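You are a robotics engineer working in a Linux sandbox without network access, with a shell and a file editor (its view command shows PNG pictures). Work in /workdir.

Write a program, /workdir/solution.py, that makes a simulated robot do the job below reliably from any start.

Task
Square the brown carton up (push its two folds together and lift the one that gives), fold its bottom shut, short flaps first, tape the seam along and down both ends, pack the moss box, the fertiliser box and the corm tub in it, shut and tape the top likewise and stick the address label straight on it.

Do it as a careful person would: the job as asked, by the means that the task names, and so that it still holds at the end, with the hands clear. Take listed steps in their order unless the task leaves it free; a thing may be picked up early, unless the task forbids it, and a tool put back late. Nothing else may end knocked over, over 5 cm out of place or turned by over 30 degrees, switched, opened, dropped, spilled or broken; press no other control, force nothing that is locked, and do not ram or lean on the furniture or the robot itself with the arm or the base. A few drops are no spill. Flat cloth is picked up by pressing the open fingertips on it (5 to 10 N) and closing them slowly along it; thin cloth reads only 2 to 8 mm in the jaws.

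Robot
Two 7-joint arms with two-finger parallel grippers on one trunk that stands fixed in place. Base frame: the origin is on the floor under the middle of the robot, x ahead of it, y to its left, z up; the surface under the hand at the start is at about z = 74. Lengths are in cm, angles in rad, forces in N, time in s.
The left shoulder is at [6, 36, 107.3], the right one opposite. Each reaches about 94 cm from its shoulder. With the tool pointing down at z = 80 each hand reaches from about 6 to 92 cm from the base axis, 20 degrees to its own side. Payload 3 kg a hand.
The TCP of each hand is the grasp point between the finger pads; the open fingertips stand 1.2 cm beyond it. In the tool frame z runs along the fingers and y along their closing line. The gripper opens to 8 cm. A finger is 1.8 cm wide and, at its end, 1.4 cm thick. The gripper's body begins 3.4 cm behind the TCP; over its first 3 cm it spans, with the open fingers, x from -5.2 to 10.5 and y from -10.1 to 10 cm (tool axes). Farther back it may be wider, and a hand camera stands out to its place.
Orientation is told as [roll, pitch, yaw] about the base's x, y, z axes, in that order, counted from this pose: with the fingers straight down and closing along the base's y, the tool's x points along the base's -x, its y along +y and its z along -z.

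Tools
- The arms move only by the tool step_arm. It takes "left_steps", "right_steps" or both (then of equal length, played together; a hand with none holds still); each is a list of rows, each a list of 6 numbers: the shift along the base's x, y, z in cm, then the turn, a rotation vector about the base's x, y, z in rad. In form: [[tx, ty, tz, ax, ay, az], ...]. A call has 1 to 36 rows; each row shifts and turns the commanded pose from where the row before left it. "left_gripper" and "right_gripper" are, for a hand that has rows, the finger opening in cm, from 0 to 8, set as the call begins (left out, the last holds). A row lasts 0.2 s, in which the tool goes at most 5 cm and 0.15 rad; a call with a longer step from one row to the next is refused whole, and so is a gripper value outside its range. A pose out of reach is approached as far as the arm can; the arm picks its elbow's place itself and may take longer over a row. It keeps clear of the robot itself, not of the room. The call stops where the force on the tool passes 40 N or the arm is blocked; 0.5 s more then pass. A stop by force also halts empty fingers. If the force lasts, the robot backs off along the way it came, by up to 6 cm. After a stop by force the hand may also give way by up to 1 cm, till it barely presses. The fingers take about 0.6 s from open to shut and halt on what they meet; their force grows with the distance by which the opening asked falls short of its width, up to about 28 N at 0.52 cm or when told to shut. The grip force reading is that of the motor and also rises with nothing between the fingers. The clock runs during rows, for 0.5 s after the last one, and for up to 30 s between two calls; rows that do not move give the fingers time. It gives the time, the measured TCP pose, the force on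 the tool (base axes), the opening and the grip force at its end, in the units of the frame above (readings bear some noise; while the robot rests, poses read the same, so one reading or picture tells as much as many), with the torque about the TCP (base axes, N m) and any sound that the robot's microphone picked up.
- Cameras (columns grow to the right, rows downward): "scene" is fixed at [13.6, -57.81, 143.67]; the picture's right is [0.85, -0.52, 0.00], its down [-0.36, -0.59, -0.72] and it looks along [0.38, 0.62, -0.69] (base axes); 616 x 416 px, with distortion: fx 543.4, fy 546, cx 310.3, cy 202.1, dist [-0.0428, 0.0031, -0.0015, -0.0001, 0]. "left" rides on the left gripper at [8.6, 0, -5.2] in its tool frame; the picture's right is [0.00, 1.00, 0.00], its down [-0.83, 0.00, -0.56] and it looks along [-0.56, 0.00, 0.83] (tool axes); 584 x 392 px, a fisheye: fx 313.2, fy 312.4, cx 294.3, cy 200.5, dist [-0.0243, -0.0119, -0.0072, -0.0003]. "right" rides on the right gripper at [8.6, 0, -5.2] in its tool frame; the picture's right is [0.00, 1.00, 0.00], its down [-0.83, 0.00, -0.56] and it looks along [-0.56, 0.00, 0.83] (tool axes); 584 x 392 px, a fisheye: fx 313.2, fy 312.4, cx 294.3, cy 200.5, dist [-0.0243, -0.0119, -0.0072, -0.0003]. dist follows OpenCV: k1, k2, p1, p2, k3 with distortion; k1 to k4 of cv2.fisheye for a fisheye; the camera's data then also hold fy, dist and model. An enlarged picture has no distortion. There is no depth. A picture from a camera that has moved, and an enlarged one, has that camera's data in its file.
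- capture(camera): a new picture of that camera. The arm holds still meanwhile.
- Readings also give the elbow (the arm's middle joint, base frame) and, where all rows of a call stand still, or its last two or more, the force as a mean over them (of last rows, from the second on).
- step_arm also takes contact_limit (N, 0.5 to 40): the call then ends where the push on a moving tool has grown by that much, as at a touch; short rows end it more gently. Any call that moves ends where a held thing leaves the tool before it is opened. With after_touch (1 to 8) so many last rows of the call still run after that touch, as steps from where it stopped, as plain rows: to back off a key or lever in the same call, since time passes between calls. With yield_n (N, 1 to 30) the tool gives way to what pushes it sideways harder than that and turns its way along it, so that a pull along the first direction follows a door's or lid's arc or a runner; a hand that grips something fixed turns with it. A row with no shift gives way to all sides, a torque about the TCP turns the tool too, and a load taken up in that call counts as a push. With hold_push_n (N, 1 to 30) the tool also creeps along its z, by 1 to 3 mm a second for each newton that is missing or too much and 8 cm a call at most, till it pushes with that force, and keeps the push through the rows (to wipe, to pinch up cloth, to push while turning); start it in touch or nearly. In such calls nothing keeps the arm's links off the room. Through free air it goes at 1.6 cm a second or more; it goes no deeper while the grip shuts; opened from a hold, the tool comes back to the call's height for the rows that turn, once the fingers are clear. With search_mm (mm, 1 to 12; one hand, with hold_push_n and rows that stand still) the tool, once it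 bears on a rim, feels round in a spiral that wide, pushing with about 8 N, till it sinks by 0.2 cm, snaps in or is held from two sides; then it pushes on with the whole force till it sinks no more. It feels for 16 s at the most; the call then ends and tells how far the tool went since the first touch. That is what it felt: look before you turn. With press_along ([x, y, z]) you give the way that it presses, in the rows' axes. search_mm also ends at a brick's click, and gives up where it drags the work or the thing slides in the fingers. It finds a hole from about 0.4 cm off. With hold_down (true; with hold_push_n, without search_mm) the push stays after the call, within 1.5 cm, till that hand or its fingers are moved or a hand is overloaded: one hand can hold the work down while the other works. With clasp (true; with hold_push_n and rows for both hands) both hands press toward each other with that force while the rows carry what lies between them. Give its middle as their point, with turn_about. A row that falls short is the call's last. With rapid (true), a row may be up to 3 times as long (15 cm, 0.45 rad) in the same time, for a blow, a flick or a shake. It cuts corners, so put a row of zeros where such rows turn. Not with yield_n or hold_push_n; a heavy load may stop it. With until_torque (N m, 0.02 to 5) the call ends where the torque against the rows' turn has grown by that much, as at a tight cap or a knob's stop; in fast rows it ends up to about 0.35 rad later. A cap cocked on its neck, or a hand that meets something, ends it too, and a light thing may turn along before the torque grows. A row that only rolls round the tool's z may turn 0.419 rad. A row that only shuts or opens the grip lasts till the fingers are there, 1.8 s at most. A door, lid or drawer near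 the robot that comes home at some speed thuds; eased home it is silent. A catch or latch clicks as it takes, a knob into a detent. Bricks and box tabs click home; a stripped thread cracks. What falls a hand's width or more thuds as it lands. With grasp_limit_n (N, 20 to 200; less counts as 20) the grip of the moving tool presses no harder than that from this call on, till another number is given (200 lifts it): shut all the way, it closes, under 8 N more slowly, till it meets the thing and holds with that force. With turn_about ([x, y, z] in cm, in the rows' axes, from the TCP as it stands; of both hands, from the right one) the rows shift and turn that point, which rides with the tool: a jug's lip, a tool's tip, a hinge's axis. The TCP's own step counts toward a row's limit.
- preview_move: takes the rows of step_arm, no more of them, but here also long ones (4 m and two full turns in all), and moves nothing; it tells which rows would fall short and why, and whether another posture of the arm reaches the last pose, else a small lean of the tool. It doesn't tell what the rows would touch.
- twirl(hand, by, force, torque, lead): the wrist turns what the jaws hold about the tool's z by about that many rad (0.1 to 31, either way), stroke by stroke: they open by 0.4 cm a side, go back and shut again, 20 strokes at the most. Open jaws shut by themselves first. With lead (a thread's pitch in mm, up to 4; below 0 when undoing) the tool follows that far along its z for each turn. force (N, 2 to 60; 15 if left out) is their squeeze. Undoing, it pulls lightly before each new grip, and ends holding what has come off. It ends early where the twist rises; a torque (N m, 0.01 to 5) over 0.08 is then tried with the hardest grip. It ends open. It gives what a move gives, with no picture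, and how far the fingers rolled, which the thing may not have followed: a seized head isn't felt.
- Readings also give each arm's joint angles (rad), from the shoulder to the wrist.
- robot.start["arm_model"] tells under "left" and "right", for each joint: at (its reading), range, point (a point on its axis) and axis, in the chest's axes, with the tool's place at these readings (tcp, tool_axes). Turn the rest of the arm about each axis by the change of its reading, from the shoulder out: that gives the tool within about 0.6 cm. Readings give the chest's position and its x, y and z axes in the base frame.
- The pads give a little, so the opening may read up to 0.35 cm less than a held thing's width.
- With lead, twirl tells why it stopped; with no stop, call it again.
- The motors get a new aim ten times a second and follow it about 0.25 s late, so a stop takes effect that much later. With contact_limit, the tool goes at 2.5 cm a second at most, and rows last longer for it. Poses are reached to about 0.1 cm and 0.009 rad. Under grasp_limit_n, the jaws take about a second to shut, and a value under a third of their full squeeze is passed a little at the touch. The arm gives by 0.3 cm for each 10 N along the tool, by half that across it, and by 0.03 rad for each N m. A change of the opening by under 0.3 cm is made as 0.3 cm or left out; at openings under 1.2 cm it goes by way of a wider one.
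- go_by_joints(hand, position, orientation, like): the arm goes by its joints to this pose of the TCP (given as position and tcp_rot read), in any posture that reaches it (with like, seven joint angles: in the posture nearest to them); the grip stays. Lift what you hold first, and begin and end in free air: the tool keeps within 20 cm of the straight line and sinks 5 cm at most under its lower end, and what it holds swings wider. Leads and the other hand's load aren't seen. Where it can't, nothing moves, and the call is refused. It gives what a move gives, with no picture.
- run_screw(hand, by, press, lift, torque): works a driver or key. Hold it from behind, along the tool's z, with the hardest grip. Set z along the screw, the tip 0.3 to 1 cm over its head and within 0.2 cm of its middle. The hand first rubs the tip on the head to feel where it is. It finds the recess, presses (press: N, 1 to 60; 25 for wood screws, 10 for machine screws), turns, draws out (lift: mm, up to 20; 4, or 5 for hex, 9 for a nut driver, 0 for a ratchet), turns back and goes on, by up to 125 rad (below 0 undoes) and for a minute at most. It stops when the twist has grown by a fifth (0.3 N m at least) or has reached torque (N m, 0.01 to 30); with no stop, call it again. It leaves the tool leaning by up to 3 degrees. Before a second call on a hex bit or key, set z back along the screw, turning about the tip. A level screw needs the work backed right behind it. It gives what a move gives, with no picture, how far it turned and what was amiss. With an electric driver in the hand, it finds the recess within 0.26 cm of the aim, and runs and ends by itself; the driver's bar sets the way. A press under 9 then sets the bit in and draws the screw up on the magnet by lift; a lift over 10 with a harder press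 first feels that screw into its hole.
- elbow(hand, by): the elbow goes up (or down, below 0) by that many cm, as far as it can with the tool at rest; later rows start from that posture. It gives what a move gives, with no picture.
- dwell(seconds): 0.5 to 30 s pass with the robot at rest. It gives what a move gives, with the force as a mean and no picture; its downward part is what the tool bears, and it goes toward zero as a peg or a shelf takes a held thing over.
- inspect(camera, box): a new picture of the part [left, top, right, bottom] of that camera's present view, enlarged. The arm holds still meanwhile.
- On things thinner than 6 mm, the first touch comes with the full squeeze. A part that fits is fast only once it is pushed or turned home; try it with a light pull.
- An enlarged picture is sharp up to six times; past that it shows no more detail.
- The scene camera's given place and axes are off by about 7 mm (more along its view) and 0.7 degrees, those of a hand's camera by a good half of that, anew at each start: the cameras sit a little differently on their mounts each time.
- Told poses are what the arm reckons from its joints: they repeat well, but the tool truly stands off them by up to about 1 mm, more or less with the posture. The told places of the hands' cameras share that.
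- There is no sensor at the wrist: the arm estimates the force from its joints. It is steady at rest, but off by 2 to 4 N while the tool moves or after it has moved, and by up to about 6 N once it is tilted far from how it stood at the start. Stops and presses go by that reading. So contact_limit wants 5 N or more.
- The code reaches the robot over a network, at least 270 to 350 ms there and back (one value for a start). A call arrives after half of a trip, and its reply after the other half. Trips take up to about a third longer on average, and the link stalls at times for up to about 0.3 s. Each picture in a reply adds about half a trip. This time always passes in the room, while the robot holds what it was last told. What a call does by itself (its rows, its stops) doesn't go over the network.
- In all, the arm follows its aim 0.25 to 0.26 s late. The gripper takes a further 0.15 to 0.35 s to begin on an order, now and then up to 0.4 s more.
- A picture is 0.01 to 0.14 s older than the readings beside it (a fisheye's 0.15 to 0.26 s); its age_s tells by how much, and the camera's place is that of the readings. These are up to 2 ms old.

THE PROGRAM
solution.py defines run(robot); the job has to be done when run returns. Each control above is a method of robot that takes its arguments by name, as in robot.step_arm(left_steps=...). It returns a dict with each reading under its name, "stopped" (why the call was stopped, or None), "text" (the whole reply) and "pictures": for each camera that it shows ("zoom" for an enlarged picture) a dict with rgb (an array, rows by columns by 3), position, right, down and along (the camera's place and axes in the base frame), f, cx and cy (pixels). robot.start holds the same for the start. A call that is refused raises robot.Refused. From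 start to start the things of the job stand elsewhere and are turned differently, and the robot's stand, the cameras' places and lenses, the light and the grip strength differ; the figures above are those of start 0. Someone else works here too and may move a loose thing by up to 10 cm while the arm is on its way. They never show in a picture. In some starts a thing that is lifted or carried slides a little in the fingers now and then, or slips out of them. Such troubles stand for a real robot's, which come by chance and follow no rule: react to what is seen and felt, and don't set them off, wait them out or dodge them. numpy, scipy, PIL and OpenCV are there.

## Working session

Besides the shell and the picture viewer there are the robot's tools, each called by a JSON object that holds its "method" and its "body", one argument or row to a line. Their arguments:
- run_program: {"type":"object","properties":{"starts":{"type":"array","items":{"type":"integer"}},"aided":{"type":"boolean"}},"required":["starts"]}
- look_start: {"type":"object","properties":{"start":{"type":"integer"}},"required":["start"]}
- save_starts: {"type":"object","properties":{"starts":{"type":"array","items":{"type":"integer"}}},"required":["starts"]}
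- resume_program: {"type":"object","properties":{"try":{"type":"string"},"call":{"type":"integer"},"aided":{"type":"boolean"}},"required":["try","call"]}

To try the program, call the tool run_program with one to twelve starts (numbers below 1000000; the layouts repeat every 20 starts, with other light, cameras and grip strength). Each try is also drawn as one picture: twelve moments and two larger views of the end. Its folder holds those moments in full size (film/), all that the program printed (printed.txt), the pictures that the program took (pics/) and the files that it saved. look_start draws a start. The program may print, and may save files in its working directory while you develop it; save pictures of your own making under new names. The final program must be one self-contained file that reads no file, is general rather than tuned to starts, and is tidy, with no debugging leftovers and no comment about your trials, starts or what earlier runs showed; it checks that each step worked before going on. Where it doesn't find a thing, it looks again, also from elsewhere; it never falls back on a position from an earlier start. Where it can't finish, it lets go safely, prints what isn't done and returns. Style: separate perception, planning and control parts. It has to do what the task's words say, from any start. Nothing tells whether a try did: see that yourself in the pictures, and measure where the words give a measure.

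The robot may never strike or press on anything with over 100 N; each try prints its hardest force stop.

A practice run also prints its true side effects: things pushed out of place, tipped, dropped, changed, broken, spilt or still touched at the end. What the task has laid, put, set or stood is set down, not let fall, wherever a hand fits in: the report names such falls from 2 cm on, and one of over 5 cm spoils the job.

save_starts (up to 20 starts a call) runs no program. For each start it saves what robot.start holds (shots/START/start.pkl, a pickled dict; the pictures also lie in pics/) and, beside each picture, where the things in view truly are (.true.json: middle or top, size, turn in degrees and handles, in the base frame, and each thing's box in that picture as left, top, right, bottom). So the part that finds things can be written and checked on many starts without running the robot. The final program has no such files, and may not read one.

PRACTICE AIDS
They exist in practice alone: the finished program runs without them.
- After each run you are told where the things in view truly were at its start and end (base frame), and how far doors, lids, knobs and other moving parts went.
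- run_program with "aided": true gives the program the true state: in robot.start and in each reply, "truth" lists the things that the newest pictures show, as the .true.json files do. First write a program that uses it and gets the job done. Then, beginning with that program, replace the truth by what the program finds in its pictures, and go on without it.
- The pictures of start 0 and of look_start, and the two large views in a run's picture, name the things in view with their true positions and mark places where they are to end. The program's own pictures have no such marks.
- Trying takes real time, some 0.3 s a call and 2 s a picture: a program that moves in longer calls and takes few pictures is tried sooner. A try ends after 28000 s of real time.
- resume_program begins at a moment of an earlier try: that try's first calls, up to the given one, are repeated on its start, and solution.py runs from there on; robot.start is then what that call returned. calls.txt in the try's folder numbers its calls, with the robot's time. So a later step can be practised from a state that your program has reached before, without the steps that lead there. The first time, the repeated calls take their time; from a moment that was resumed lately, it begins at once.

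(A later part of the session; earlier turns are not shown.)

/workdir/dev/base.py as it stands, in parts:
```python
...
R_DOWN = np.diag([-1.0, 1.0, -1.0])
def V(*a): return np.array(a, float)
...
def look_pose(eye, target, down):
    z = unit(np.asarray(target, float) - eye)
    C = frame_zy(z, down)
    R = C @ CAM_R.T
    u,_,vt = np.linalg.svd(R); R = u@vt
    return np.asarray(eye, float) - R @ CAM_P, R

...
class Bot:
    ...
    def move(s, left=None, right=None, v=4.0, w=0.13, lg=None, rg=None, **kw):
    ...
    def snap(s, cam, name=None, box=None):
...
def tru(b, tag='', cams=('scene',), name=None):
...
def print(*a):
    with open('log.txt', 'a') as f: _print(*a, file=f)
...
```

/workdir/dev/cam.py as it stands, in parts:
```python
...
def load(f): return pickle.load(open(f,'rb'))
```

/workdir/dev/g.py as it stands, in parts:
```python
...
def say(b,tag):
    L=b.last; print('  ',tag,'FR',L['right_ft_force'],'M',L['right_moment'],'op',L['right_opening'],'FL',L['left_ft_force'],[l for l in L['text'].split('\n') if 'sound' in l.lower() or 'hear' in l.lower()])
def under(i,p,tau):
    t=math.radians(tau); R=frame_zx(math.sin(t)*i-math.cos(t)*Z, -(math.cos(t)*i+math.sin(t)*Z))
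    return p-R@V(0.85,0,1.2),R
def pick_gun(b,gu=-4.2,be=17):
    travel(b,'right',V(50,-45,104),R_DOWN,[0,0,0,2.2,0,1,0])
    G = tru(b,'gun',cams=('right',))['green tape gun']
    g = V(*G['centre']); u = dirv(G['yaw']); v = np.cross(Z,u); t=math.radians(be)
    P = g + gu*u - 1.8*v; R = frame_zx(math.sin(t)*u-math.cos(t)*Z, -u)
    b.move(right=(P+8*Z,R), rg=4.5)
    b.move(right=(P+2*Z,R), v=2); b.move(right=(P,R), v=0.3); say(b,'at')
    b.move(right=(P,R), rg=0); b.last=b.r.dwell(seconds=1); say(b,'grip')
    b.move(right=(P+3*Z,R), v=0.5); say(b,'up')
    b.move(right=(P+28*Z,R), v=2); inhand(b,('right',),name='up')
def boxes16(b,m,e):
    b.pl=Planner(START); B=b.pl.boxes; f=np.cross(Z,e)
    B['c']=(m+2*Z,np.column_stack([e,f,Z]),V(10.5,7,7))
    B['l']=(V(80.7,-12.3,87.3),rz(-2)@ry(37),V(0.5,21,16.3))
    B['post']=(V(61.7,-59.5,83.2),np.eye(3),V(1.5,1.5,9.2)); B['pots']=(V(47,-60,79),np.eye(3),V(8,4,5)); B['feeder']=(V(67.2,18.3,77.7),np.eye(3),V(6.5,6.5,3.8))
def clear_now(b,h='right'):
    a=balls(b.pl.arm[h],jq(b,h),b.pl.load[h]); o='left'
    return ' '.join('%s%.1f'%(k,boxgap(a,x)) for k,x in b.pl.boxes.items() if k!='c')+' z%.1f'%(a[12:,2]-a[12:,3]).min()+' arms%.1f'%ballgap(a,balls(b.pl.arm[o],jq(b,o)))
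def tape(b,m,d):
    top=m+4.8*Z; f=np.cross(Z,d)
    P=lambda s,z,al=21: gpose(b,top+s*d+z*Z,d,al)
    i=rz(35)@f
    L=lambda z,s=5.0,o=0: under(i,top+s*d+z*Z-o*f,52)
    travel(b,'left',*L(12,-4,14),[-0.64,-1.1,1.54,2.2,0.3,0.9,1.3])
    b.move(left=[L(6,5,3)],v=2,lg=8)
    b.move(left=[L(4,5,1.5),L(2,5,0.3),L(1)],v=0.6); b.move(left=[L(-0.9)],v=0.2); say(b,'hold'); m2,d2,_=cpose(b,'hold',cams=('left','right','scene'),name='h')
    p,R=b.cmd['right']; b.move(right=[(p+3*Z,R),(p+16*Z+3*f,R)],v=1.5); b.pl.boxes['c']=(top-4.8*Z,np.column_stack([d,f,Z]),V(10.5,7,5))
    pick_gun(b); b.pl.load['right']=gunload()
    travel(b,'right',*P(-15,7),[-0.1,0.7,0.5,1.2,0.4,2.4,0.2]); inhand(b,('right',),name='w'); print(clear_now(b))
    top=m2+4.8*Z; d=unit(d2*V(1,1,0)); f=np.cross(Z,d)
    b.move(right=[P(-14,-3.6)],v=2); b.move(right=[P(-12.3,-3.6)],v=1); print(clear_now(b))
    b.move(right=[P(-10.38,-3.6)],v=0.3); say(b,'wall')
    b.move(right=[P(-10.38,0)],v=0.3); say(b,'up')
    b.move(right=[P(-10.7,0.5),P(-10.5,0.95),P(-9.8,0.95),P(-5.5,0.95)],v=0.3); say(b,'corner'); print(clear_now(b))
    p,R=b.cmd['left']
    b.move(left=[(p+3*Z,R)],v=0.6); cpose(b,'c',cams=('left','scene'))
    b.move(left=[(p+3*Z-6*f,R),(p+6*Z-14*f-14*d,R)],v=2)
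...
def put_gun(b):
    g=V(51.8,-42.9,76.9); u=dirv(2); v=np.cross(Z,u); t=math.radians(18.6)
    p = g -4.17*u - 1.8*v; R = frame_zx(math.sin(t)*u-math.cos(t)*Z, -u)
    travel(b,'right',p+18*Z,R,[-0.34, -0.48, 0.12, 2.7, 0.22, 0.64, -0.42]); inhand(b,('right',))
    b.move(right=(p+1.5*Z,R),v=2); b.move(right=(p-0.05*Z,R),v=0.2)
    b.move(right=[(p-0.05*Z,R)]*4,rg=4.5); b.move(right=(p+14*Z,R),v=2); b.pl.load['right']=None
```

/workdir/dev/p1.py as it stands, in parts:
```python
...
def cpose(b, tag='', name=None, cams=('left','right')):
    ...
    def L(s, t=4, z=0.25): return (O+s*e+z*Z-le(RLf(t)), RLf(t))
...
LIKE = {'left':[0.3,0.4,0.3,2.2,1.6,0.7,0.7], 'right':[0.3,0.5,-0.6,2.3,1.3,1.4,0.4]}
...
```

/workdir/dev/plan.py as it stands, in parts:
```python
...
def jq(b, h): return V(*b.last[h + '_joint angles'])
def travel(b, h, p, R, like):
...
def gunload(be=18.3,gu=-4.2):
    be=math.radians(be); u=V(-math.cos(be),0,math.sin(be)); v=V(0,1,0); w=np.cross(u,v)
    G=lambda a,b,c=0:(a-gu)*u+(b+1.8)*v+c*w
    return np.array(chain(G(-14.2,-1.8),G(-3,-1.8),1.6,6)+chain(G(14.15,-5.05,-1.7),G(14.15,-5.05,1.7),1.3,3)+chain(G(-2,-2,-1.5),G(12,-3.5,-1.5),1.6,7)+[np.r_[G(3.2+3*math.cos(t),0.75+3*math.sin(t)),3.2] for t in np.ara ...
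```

```bash
cd /workdir; sed -n '385,405p' $(./last)/calls.txt | tr '\n' ' '; python3 - <<'E'
s=open('dev/g.py').read()
a=s.index("    travel(b,'left',*L(12,-4,14)"); c=s.index("    p,R=b.cmd['right']; b.move(right=[(p+3*Z,R),(p+16*Z")
s=s[:a]+"    m2,d2=m,d\n"+s[c:]
s=s.replace("L=lambda z,s=5.0,o=0: under(i,top+s*d+z*Z-o*f,52)","L=lambda z,s=5.0,o=0,t=52: under(i,top+s*d+z*Z-o*f,t)")
s=s.replace("    pick_gun(b); b.pl.load['right']=gunload()\n","""    travel(b,'right',V(50,-55,108),R_DOWN,[0,0,0,2.2,0,1,0])
    b.move(left=[L(-0.9,t=t) for t in (52,42,32,22,12)],v=1,w=0.06); say(b,'pivot'); cpose(b,'pivot',cams=('scene',))
    pick_gun(b); b.pl.load['right']=gunload(); print(clear_now(b))
    travel(b,'right',V(55,-58,112),b.cmd['right'][1],jq(b,'right'))
    b.move(left=[L(-0.9,t=t) for t in (22,32,42,52)],v=1,w=0.06); say(b,'pivot'); cpose(b,'pivot',cams=('scene',))
""")
s=s.replace("b.move(right=(P,R), rg=0); b.last=b.r.dwell(seconds=1); say(b,'grip')\n    b.move(right=(P+3*Z,R), v=0.5); say(b,'up')\n    b.move(right=(P+28*Z,R), v=2)","b.move(right=(P,R), rg=0); b.last=b.r.dwell(seconds=1); say(b,'grip'); print(clear_now(b))\n    b.move(right=(P+3*Z,R), v=0.5); say(b,'up')\n    b.move(right=(P+22*Z,R), v=2)")
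open('dev/g.py','w').write(s)
E
cat > dev/r2.py <<'E'
def run(robot):
    try: main(Bot(robot), robot)
    except Abort: pass
def main(b, robot):
    m,e,t=cpose(b,'long',cams=('scene','left','right'))
    boxes16(b,m,e)
    tape(b,m,e)
    put_gun(b)
    travel(b,'right',*look_pose(m+28*e+10*Z,m+10*e+1*Z,-Z),LIKE['right']); b.snap('right','r1');b.snap('left','l1')
    cpose(b,'end')
E
./mkr
```

```text
385 706.9 s capture 386 707.4 s capture 387 708.0 s capture 388 709.9 s go_by_joints 389 712.5 s go_by_joints 390 717.7 s step_arm 391 718.8 s step_arm 392 721.2 s step_arm 393 724.3 s step_arm 394 727.2 s step_arm 395 727.6 s capture 396 728.2 s capture 397 728.9 s capture 398 732.1 s step_arm 399 736.8 s go_by_joints 400 737.9 s step_arm 401 738.2 s capture 402 742.0 s step_arm 403 742.4 s capture 404 742.9 s capture 405 743.5 s capture 
```

{"method": "resume_program", "body": {
  "try": "053_start16",
  "call": 397,
  "aided": true
}}

```text
start 16: the program ran to its end; ended at 875 s after 65 calls; force stops 0; side effects: none; picture: runs/054_start16/film.png
truly, at the start (base frame, cm): brown carton middle [46.3, -8.7, 74.2], turned -107.0 degrees; moss box middle [50.7, 20.8, 76.0], turned -178.0 degrees; brown carton inside top [42.5, -7.5, 80.8], turned -107.0 degrees; fertiliser box middle [50.4, 8.2, 75.5], turned 41.0 degrees; corm tub middle [40.1, 19.6, 76.6], turned 119.0 degrees; address label middle [63.3, 18.0, 81.5], turned -85.0 degrees; brown carton back top flap middle [50.1, -23.4, 75.0], turned to 0.0 degrees (shut 90.0, open 0.0); brown carton right top flap middle [48.7, -26.6, 74.4], turned to -0.0 degrees (shut 90.0, open 0.0); brown carton back wall middle [42.6, -21.1, 75.0], turned to 178.0 degrees (shut 90.0,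 open 0.0); label feeder middle [67.2, 18.3, 77.7], turned -85.0 degrees; brown carton front top flap middle [53.9, -11.0, 74.2], turned to 0.0 degrees (shut 90.0, open 0.0); brown carton right wall middle [41.5, -24.5, 74.4], turned to 2.0 degrees (shut 90.0, open 0.0); brown carton left top flap middle [54.5, -7.5, 74.8], turned to 0.0 degrees (shut 90.0, open 0.0); green tape gun middle [51.8, -42.9, 76.9], turned 2.0 degrees; brown carton left wall middle [47.3, -5.3, 74.8], turned to 2.0 degrees (shut 90.0, open 0.0); brown carton back bottom flap middle [35.0, -18.8, 75.0], turned to 0.0 degrees (shut 90.0, open 0.0)
truly, at the end (base frame, cm): brown carton middle [56.9, -19.3, 78.7], turned -94.0 degrees; corm tub middle [49.7, -14.7, 77.3], turned -152.0 degrees; address label middle [63.3, 18.0, 81.5], turned -85.0 degrees; brown carton left top flap middle [50.7, -12.1, 82.9], turned to 89.9 degrees (shut 90.0, open 0.0); green tape gun middle [52.0, -43.0, 76.9], turned 2.0 degrees; brown carton left wall middle [50.9, -8.8, 78.7], turned to 89.1 degrees (shut 90.0, open 0.0); brown carton right wall middle [49.5, -29.1, 78.7], turned to 89.1 degrees (shut 90.0, open 0.0); brown carton front top flap middle [53.6, -19.1, 83.3], turned to 90.3 degrees (shut 90.0, open 0.0); brown carton back top flap middle [46.9, -18.8, 83.3], turned to 90.3 degrees (shut 90.0, open 0.0); brown carton right top flap middle [49.7, -25.8, 82.9], turned to 89.9 degrees (shut 90.0, open 0.0); seedling pot middle [44.5, -59.5, 78.0], turned 170.0 degrees; seedling pot middle [53.0, -59.5, 78.0], turned -170.0 degrees; square post middle [61.7, -59.5, 83.2], turned -90.0 degrees; brown carton back wall middle [43.5, -18.6, 78.7], turned to 90.9 degrees (shut 90.0, open 0.0);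 square post middle [68.3, -59.5, 83.2], turned -90.0 degrees; light module middle [39.6, -65.2, 74.9], turned 90.0 degrees
truly, parts that move: brown carton back top flap turns from 90 (shut) to 0 (open) degrees: 0 at the start, -56.6 to 90.4 on the way, 90.3 at the end; brown carton right top flap turns from 90 (shut) to 0 (open) degrees: -0 at the start, -0 to 90.7 on the way, 89.9 at the end; brown carton back wall turns from 90 (shut) to 0 (open) degrees: 178 at the start, 90.9 to 178 on the way, 90.9 at the end; brown carton front top flap turns from 90 (shut) to 0 (open) degrees: 0 at the start, -57.8 to 90.4 on the way, 90.3 at the end; brown carton right wall turns from 90 (shut) to 0 (open) degrees: 2 at the start, 2 to 89.1 on the way, 89.1 at the end; brown carton left top flap turns from 90 (shut) to 0 (open) degrees: 0 at the start, 0 to 91 on the way, 89.9 at the end; brown carton left wall turns from 90 (shut) to 0 (open) degrees: 2 at the start, 2 to 89.1 on the way, 89.1 at the end; brown carton back bottom flap turns from 90 (shut) to 0 (open) degrees: 0 at the start, 0 to 90 on the way, 90 at the end
```

```bash
cd /workdir; ./lg | grep -v '^   m' | sed -E 's/(BBF|FBF|LBF|RBF|BW|LW|RW)=[0-9.]+ //g' | cut -c1-150; rm -f /tmp/a.png; ./pv 3 0.7 w l2 s2 r1 l1; tail -3 $(./last)/calls.txt | cut -c1-200
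```

```text
## long C[56.9, -19.4, 78.7] y-94.0 t90 BTF=90.4 FTF=90.4 LTF=90 RTF=90 [light module {'name': 'light module', 'centre': [39.6, -65.2, 74.9], 'size': 
   travel right 2 1 dq 0.01 [-0.2, -0.2, -0.2, 2.3, -0.0, 1.1, -0.4]
   pivot FR [0.5, -0.5, 0.3] M [-0.08, -0.06, 0.02] op 4.99 FL [-5.5, -2.4, 28.2] []
## pivot C[56.9, -19.4, 78.7] y-94.0 t90 BTF=90.4 FTF=90.4 RTF=90 [light module {'name': 'light module', 'centre': [39.6, -65.2, 74.9], 'size': [2.6, 
   travel right 2 1 dq 0.03 [-0.1, -0.3, -0.1, 2.4, -0.0, 1.0, -0.2]
## gun C[56.9, -19.4, 78.7] y-94.0 t90 BTF=90.4 FTF=90.4 RTF=90  FL [-5.6, -2.3, 28.2] FR [0.3, -0.4, 1.2]
   at FR [0.2, -0.7, 1.6] M [0.11, -0.15, -0.05] op 4.49 FL [-5.1, -2.1, 28.5] []
   grip FR [-0.6, 0.0, 0.7] M [0.16, -0.06, -0.02] op 2.21 FL [-4.9, -2.2, 28.3] []
l22.1 post12.0 pots0.4 feeder48.9 z75.8 arms5.9
   up FR [2.4, -0.7, -4.7] M [-0.18, 0.35, -0.18] op 2.21 FL [-5.0, -2.1, 28.3] []
   beta 15.6 len 4.24 vy 1.68 2.0 0 []
l20.3 post10.4 pots15.0 feeder50.8 z95.3 arms3.5
   travel right 2 1 dq 0.01 [0.9, -0.7, -1.2, 2.2, -0.7, 1.0, 0.0]
   pivot FR [1.0, -0.6, -5.7] M [-0.08, 0.12, -0.09] op 2.21 FL [0.1, 0.4, 34.3] []
## pivot C[56.9, -19.3, 78.7] y-94.0 t90 BTF=90.4 FTF=90.4 RTF=90 [lamp bar {'name': 'lamp bar', 'centre': [65.5, -79.0, 74.7], 'size': [26.8, 5.2, 1.
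   travel right 2 1 dq 0.0 [-0.0, 0.7, 0.5, 1.3, 0.5, 2.3, 0.4]
   beta 14.2 len 4.27 vy 1.66 91.0 92 []
l18.0 post40.3 pots38.9 feeder18.8 z89.1 arms12.7
l11.3 post37.0 pots36.1 feeder16.7 z78.6 arms8.6
   wall FR [2.3, 3.9, -1.7] M [0.34, 0.09, -0.25] op 2.25 FL [-0.9, -0.9, 32.5] []
   up FR [2.9, -1.7, -2.0] M [-0.16, 0.3, -0.27] op 2.25 FL [-0.9, -0.9, 32.8] ['heard: rip']
   corner FR [3.3, -1.8, 6.5] M [0.06, 0.18, -0.15] op 2.21 FL [-0.9, -0.7, 32.5] ['heard: rip, rip, rip']
l14.4 post31.4 pots32.7 feeder24.3 z83.3 arms4.8
## c C[56.9, -19.3, 78.7] y-94.0 t90 BTF=90.3 FTF=90.4 LTF=90 RTF=90  FL [0.4, -0.6, -1.5] FR [3.1, -2.0, 7.6]
   travel left 4 3 dq 0.01 [0.3, 0.2, 0.2, 2.3, 1.3, 0.7, 0.9]
   top FR [2.1, -1.9, 7.5] M [-0.01, -0.08, -0.22] op 2.21 FL [1.0, 0.9, -1.0] ['heard: rip, rip, rip, rip']
   hold FR [1.4, -2.5, 5.8] M [-0.04, -0.05, -0.28] op 2.21 FL [0.4, 1.0, 14.5] []
l14.8 post20.9 pots23.5 feeder34.0 z83.4 arms2.6
   s8 1 FR [1.0, -2.0, 3.6] M [-0.17, -0.08, -0.07] op 2.21 FL [0.3, 0.7, 14.2] ['heard: rip']
   s9.5 1.05 FR [1.5, -3.0, 1.0] M [-0.47, -0.1, -0.27] op 2.21 FL [0.2, 0.7, 14.4] ['heard: rip']
   s10.3 1.05 FR [2.0, -1.9, -1.6] M [-0.85, -0.04, -0.04] op 2.19 FL [-0.1, 0.8, 14.3] []
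   s11 0.7 FR [3.0, -2.0, -2.7] M [-0.75, 0.14, -0.01] op 2.19 FL [-0.1, 0.9, 14.2] []
   s11.3 0 FR [2.4, -3.0, -0.9] M [-0.81, -0.19, -0.08] op 2.19 FL [-0.3, 0.8, 14.4] []
   s11.2 -1 FR [1.1, -5.5, -1.3] M [-1.1, 0.0, -0.18] op 2.21 FL [-0.2, 0.9, 13.7] ['heard: rip']
   s11.15 -2.5 FR [2.5, -6.3, -1.7] M [-1.1, 0.04, 0.0] op 2.21 FL [-0.2, 1.0, 13.8] ['heard: rip']
   s11.15 -5.2 FR [2.0, -7.7, -0.8] M [-1.06, -0.06, -0.35] op 2.21 FL [-0.2, 0.9, 13.8] ['heard: snap, rip']
l16.8 post1.0 pots1.6 feeder42.4 z76.9 arms18.2
   al55 FR [2.5, -3.0, -3.1] M [-0.66, -0.07, -0.28] op 2.21 FL [-0.1, 1.0, 13.5] []
   al45 FR [1.0, -3.5, -1.6] M [-0.68, -0.15, -0.31] op 2.21 FL [-0.1, 1.6, 14.6] []
   al38 FR [2.8, -5.6, -2.9] M [-0.81, 0.11, -0.48] op 2.21 FL [-0.3, 1.3, 14.4] ['heard: snap']
   off FR [3.1, -3.8, -3.4] M [-0.57, 0.31, -0.37] op 2.21 FL [-0.3, 1.4, 14.6] []
   travel right 3 2 dq 0.0 [-0.3, -0.2, 0.1, 2.8, 0.3, 0.3, -0.5]
   beta 14.8 len 4.38 vy 1.73 2.0 1 []
goal blocked -8.131640026795164
460 869.8 s step_arm
461 872.6 s step_arm
462 875.1 s step_arm
```

```bash
cd /workdir
cat > dev/r2.py <<'E'
def run(robot):
    try: main(Bot(robot), robot)
    except Abort: pass
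def main(b, robot):
    m,e,t=cpose(b,'long',cams=('scene','left','right')); f=np.cross(Z,e)
    boxes16(b,m,e); b.pl.boxes['c']=(m,np.column_stack([e,f,Z]),V(10.5,7,5))
    b.snap('left','l1')
    travel(b,'right',*look_pose(m+22*e+17*Z,m+10*e+1*Z,-Z),LIKE['right']); b.snap('right','r1',[170,100,410,300])
    travel(b,'right',*look_pose(m+22*Z-4*f,m,-f),[0,0,0,2.2,0,1,0]); b.snap('right','r2')
    travel(b,'right',V(45,-45,108),R_DOWN,[0,0,0,2.2,0,1,0])
    L=V(63.3,18,81.5)
    travel(b,'left',*look_pose(L+V(-14,0,14),L,-Z),[0.3,0,0,2.2,0,1,0]); b.snap('left','f1',[170,100,410,300]); print(tru(b,'',cams=('left',)))
    travel(b,'left',*look_pose(L+V(-20,0,5),L,-Z),[0.3,0,0,2.2,0,1,0]); b.snap('left','f2',[220,140,360,260])
E
./mkr
```

```text
(no output)
```

{"method": "resume_program", "body": {
  "try": "054_start16",
  "call": 462,
  "aided": true
}}

```text
start 16: the program ran to its end; ended at 907 s after 19 calls; force stops 0; side effects: none; picture: runs/055_start16/film.png
truly, at the start (base frame, cm): brown carton middle [46.3, -8.7, 74.2], turned -107.0 degrees; moss box middle [50.7, 20.8, 76.0], turned -178.0 degrees; brown carton inside top [42.5, -7.5, 80.8], turned -107.0 degrees; fertiliser box middle [50.4, 8.2, 75.5], turned 41.0 degrees; corm tub middle [40.1, 19.6, 76.6], turned 119.0 degrees; address label middle [63.3, 18.0, 81.5], turned -85.0 degrees; brown carton back top flap middle [50.1, -23.4, 75.0], turned to 0.0 degrees (shut 90.0, open 0.0); brown carton right top flap middle [48.7, -26.6, 74.4], turned to -0.0 degrees (shut 90.0, open 0.0); brown carton back wall middle [42.6, -21.1, 75.0], turned to 178.0 degrees (shut 90.0, open 0.0); label feeder middle [67.2, 18.3, 77.7], turned -85.0 degrees; brown carton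 front top flap middle [53.9, -11.0, 74.2], turned to 0.0 degrees (shut 90.0, open 0.0); brown carton right wall middle [41.5, -24.5, 74.4], turned to 2.0 degrees (shut 90.0, open 0.0); brown carton left top flap middle [54.5, -7.5, 74.8], turned to 0.0 degrees (shut 90.0, open 0.0); green tape gun middle [51.8, -42.9, 76.9], turned 2.0 degrees; brown carton left wall middle [47.3, -5.3, 74.8], turned to 2.0 degrees (shut 90.0, open 0.0); brown carton back bottom flap middle [35.0, -18.8, 75.0], turned to 0.0 degrees (shut 90.0, open 0.0)
truly, at the end (base frame, cm): brown carton middle [56.9, -19.3, 78.7], turned -94.0 degrees; address label middle [63.3, 18.0, 81.5], turned -85.0 degrees; label feeder middle [67.2, 18.3, 77.7], turned -85.0 degrees; brown carton left wall middle [50.9, -8.8, 78.7], turned to 89.1 degrees (shut 90.0, open 0.0); brown carton left top flap middle [50.7, -12.1, 82.9], turned to 89.9 degrees (shut 90.0, open 0.0); brown carton right top flap middle [49.7, -25.8, 82.9], turned to 89.9 degrees (shut 90.0, open 0.0); green tape gun middle [52.0, -43.0, 76.9], turned 2.0 degrees; brown carton right wall middle [49.5, -29.1, 78.7], turned to 89.1 degrees (shut 90.0, open 0.0); square post middle [61.7, -59.5, 83.2], turned -90.0 degrees; seedling pot middle [44.5, -59.5, 78.0], turned 170.0 degrees; seedling pot middle [53.0, -59.5, 78.0], turned -170.0 degrees; brown carton back top flap middle [46.9, -18.8, 83.3], turned to 90.3 degrees (shut 90.0, open 0.0); brown carton front top flap middle [53.6, -19.1, 83.3], turned to 90.3 degrees (shut 90.0, open 0.0); square post middle [68.3, -59.5, 83.2], turned -90.0 degrees; brown carton back wall middle [43.5, -18.6, 78.7], turned to 90.9 degrees (shut 90.0, open 0.0); light module middle [39.6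, -65.2, 74.9], turned 90.0 degrees
truly, parts that move: brown carton back top flap turns from 90 (shut) to 0 (open) degrees: 0 at the start, 0 to 90.4 on the way, 90.3 at the end; brown carton right top flap turns from 90 (shut) to 0 (open) degrees: -0 at the start, -0 to 90 on the way, 89.9 at the end; brown carton back wall turns from 90 (shut) to 0 (open) degrees: 178 at the start, 90.9 to 178 on the way, 90.9 at the end; brown carton front top flap turns from 90 (shut) to 0 (open) degrees: 0 at the start, 0 to 90.4 on the way, 90.3 at the end; brown carton right wall turns from 90 (shut) to 0 (open) degrees: 2 at the start, 2 to 89.1 on the way, 89.1 at the end; brown carton left top flap turns from 90 (shut) to 0 (open) degrees: 0 at the start, 0 to 90 on the way, 89.9 at the end; brown carton left wall turns from 90 (shut) to 0 (open) degrees: 2 at the start, 2 to 89.1 on the way, 89.1 at the end; brown carton back bottom flap turns from 90 (shut) to 0 (open) degrees: 0 at the start, 0 to 0 on the way, 0 at the end
```

```bash
cd /workdir; cat $(./last)/log.txt | grep -v '^   m' | cut -c1-900; rm -f /tmp/a.png; ./pv 3 0.7 l1 r1 r2 f1 f2; tail -3 $(./last)/calls.txt | cut -c1-200
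```

```text
## long C[56.9, -19.3, 78.7] y-94.0 t90 BTF=90.3 BW=90.9 FTF=90.3 LTF=89.9 LW=89.1 RBF=89.7 RTF=89.9 RW=89.1 [light module {'name': 'light module', 'centre': [39.6, -65.2, 74.9], 'size': [2.6, 2.6, 1.8], 'yaw': 90.0, 'tilt': 0, 'foot_top_z': [74.0, 75.8]}] FL [-0.2, -0.4, -1.2] FR [1.3, -0.4, 0.3]
   travel right 2 2 dq 0.0 [0.1, 0.5, -0.6, 2.3, 1.3, 1.7, 0.3]
   travel right 2 2 dq 0.02 [0.2, -0.1, 0.3, 2.7, -2.1, 0.4, -0.7]
   travel right 2 1 dq 0.02 [-0.1, -0.5, -0.1, 2.5, -0.1, 1.1, -0.2]
   travel left 3 2 dq 0.03 [0.6, 0.3, -0.1, 2.6, -2.6, 1.2, -0.1]
##  C[56.9, -19.3, 78.7] y-94.0 t90 BTF=90.3 BW=90.9 FTF=90.3 LTF=89.9 LW=89.1 RTF=89.9 RW=89.1 [light module {'name': 'light module', 'centre': [39.6, -65.2, 74.9], 'size': [2.6, 2.6, 1.8], 'yaw': 90.0, 'tilt': 0, 'foot_top_z': [74.0, 75.8]}] FL [0.5, -1.1, -0.7] FR [0.4, -1.0, 0.6]
{'brown carton': {'name': 'brown carton', 'centre': [56.9, -19.3, 78.7], 'size': [20.0, 9.1, 0.4], 'yaw': -94.0, 'tilt': 90, 'foot_top_z': [74.2, 83.3]}, 'address label': {'name': 'address label', 'centre': [63.3, 18.0, 81.5], 'size': [5.6, 8.6, 0.0], 'yaw': -85.0, 'tilt': 0, 'foot_top_z': [81.4, 81.6]}, 'label feeder': {'name': 'label feeder', 'centre': [67.2, 18.3, 77.7], 'size': [12.0, 11.8, 7.5], 'yaw': -85.0, 'tilt': 0, 'foot_top_z': [74.0, 81.5]}, 'brown carton left wall': {'name': 'brown carton left wall', 'centre': [50.9, -8.8, 78.7], 'moves': 'turns', 'axis': [0.0, 0.0, -1.0], 'pivot': [44.4, -8.7, 78.7], 'now': 89.1, 'shut_open': [90.0, 0.0]}, 'brown carton left top flap': {'name': 'brown carton left top flap', 'centre': [50.7, -12.1, 82.9], 'handles': [[50.6, -14.6, 82.9]], 'moves': 'turns', 'axis': [1.0, -0.05, 0.0], 'pivot': [50.9, -8.8, 82.9], 'now': 89.9, 'shut_open': [90.
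goal blocked -9.113286131906563
479 905.2 s step_arm
480 905.6 s inspect
481 906.2 s capture
```

View /tmp/a.png

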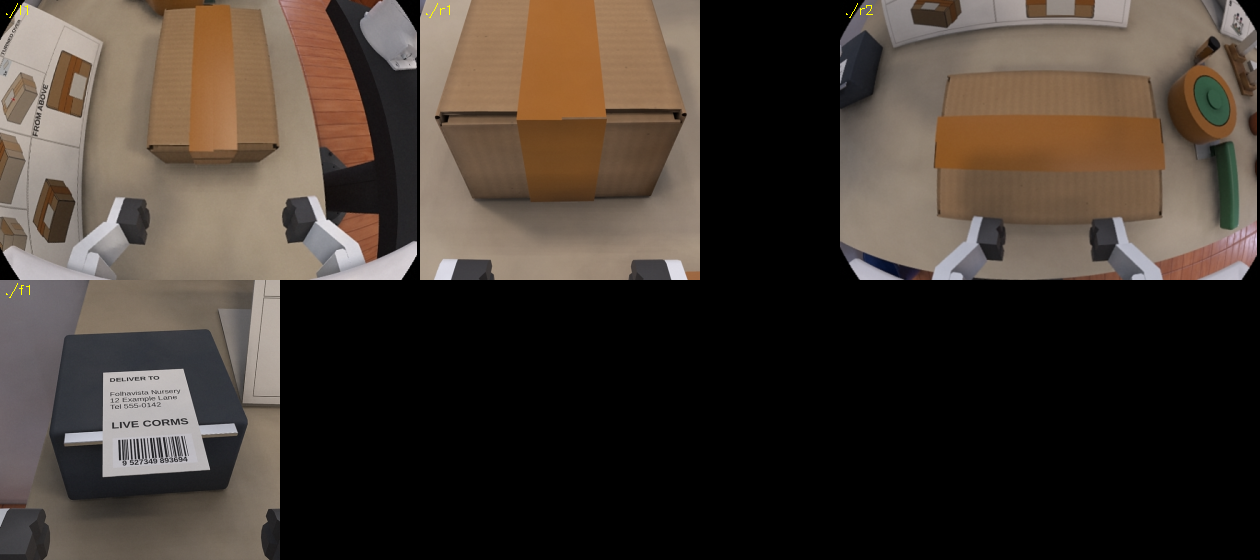

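```bash
cd /workdir; ls; ls runs | tail -5
```

```text
dev
last
lg
mk
mkr
pics
pv
runs
shots
solution.py
start0
051_start16
052_start16
053_start16
054_start16
055_start16
```

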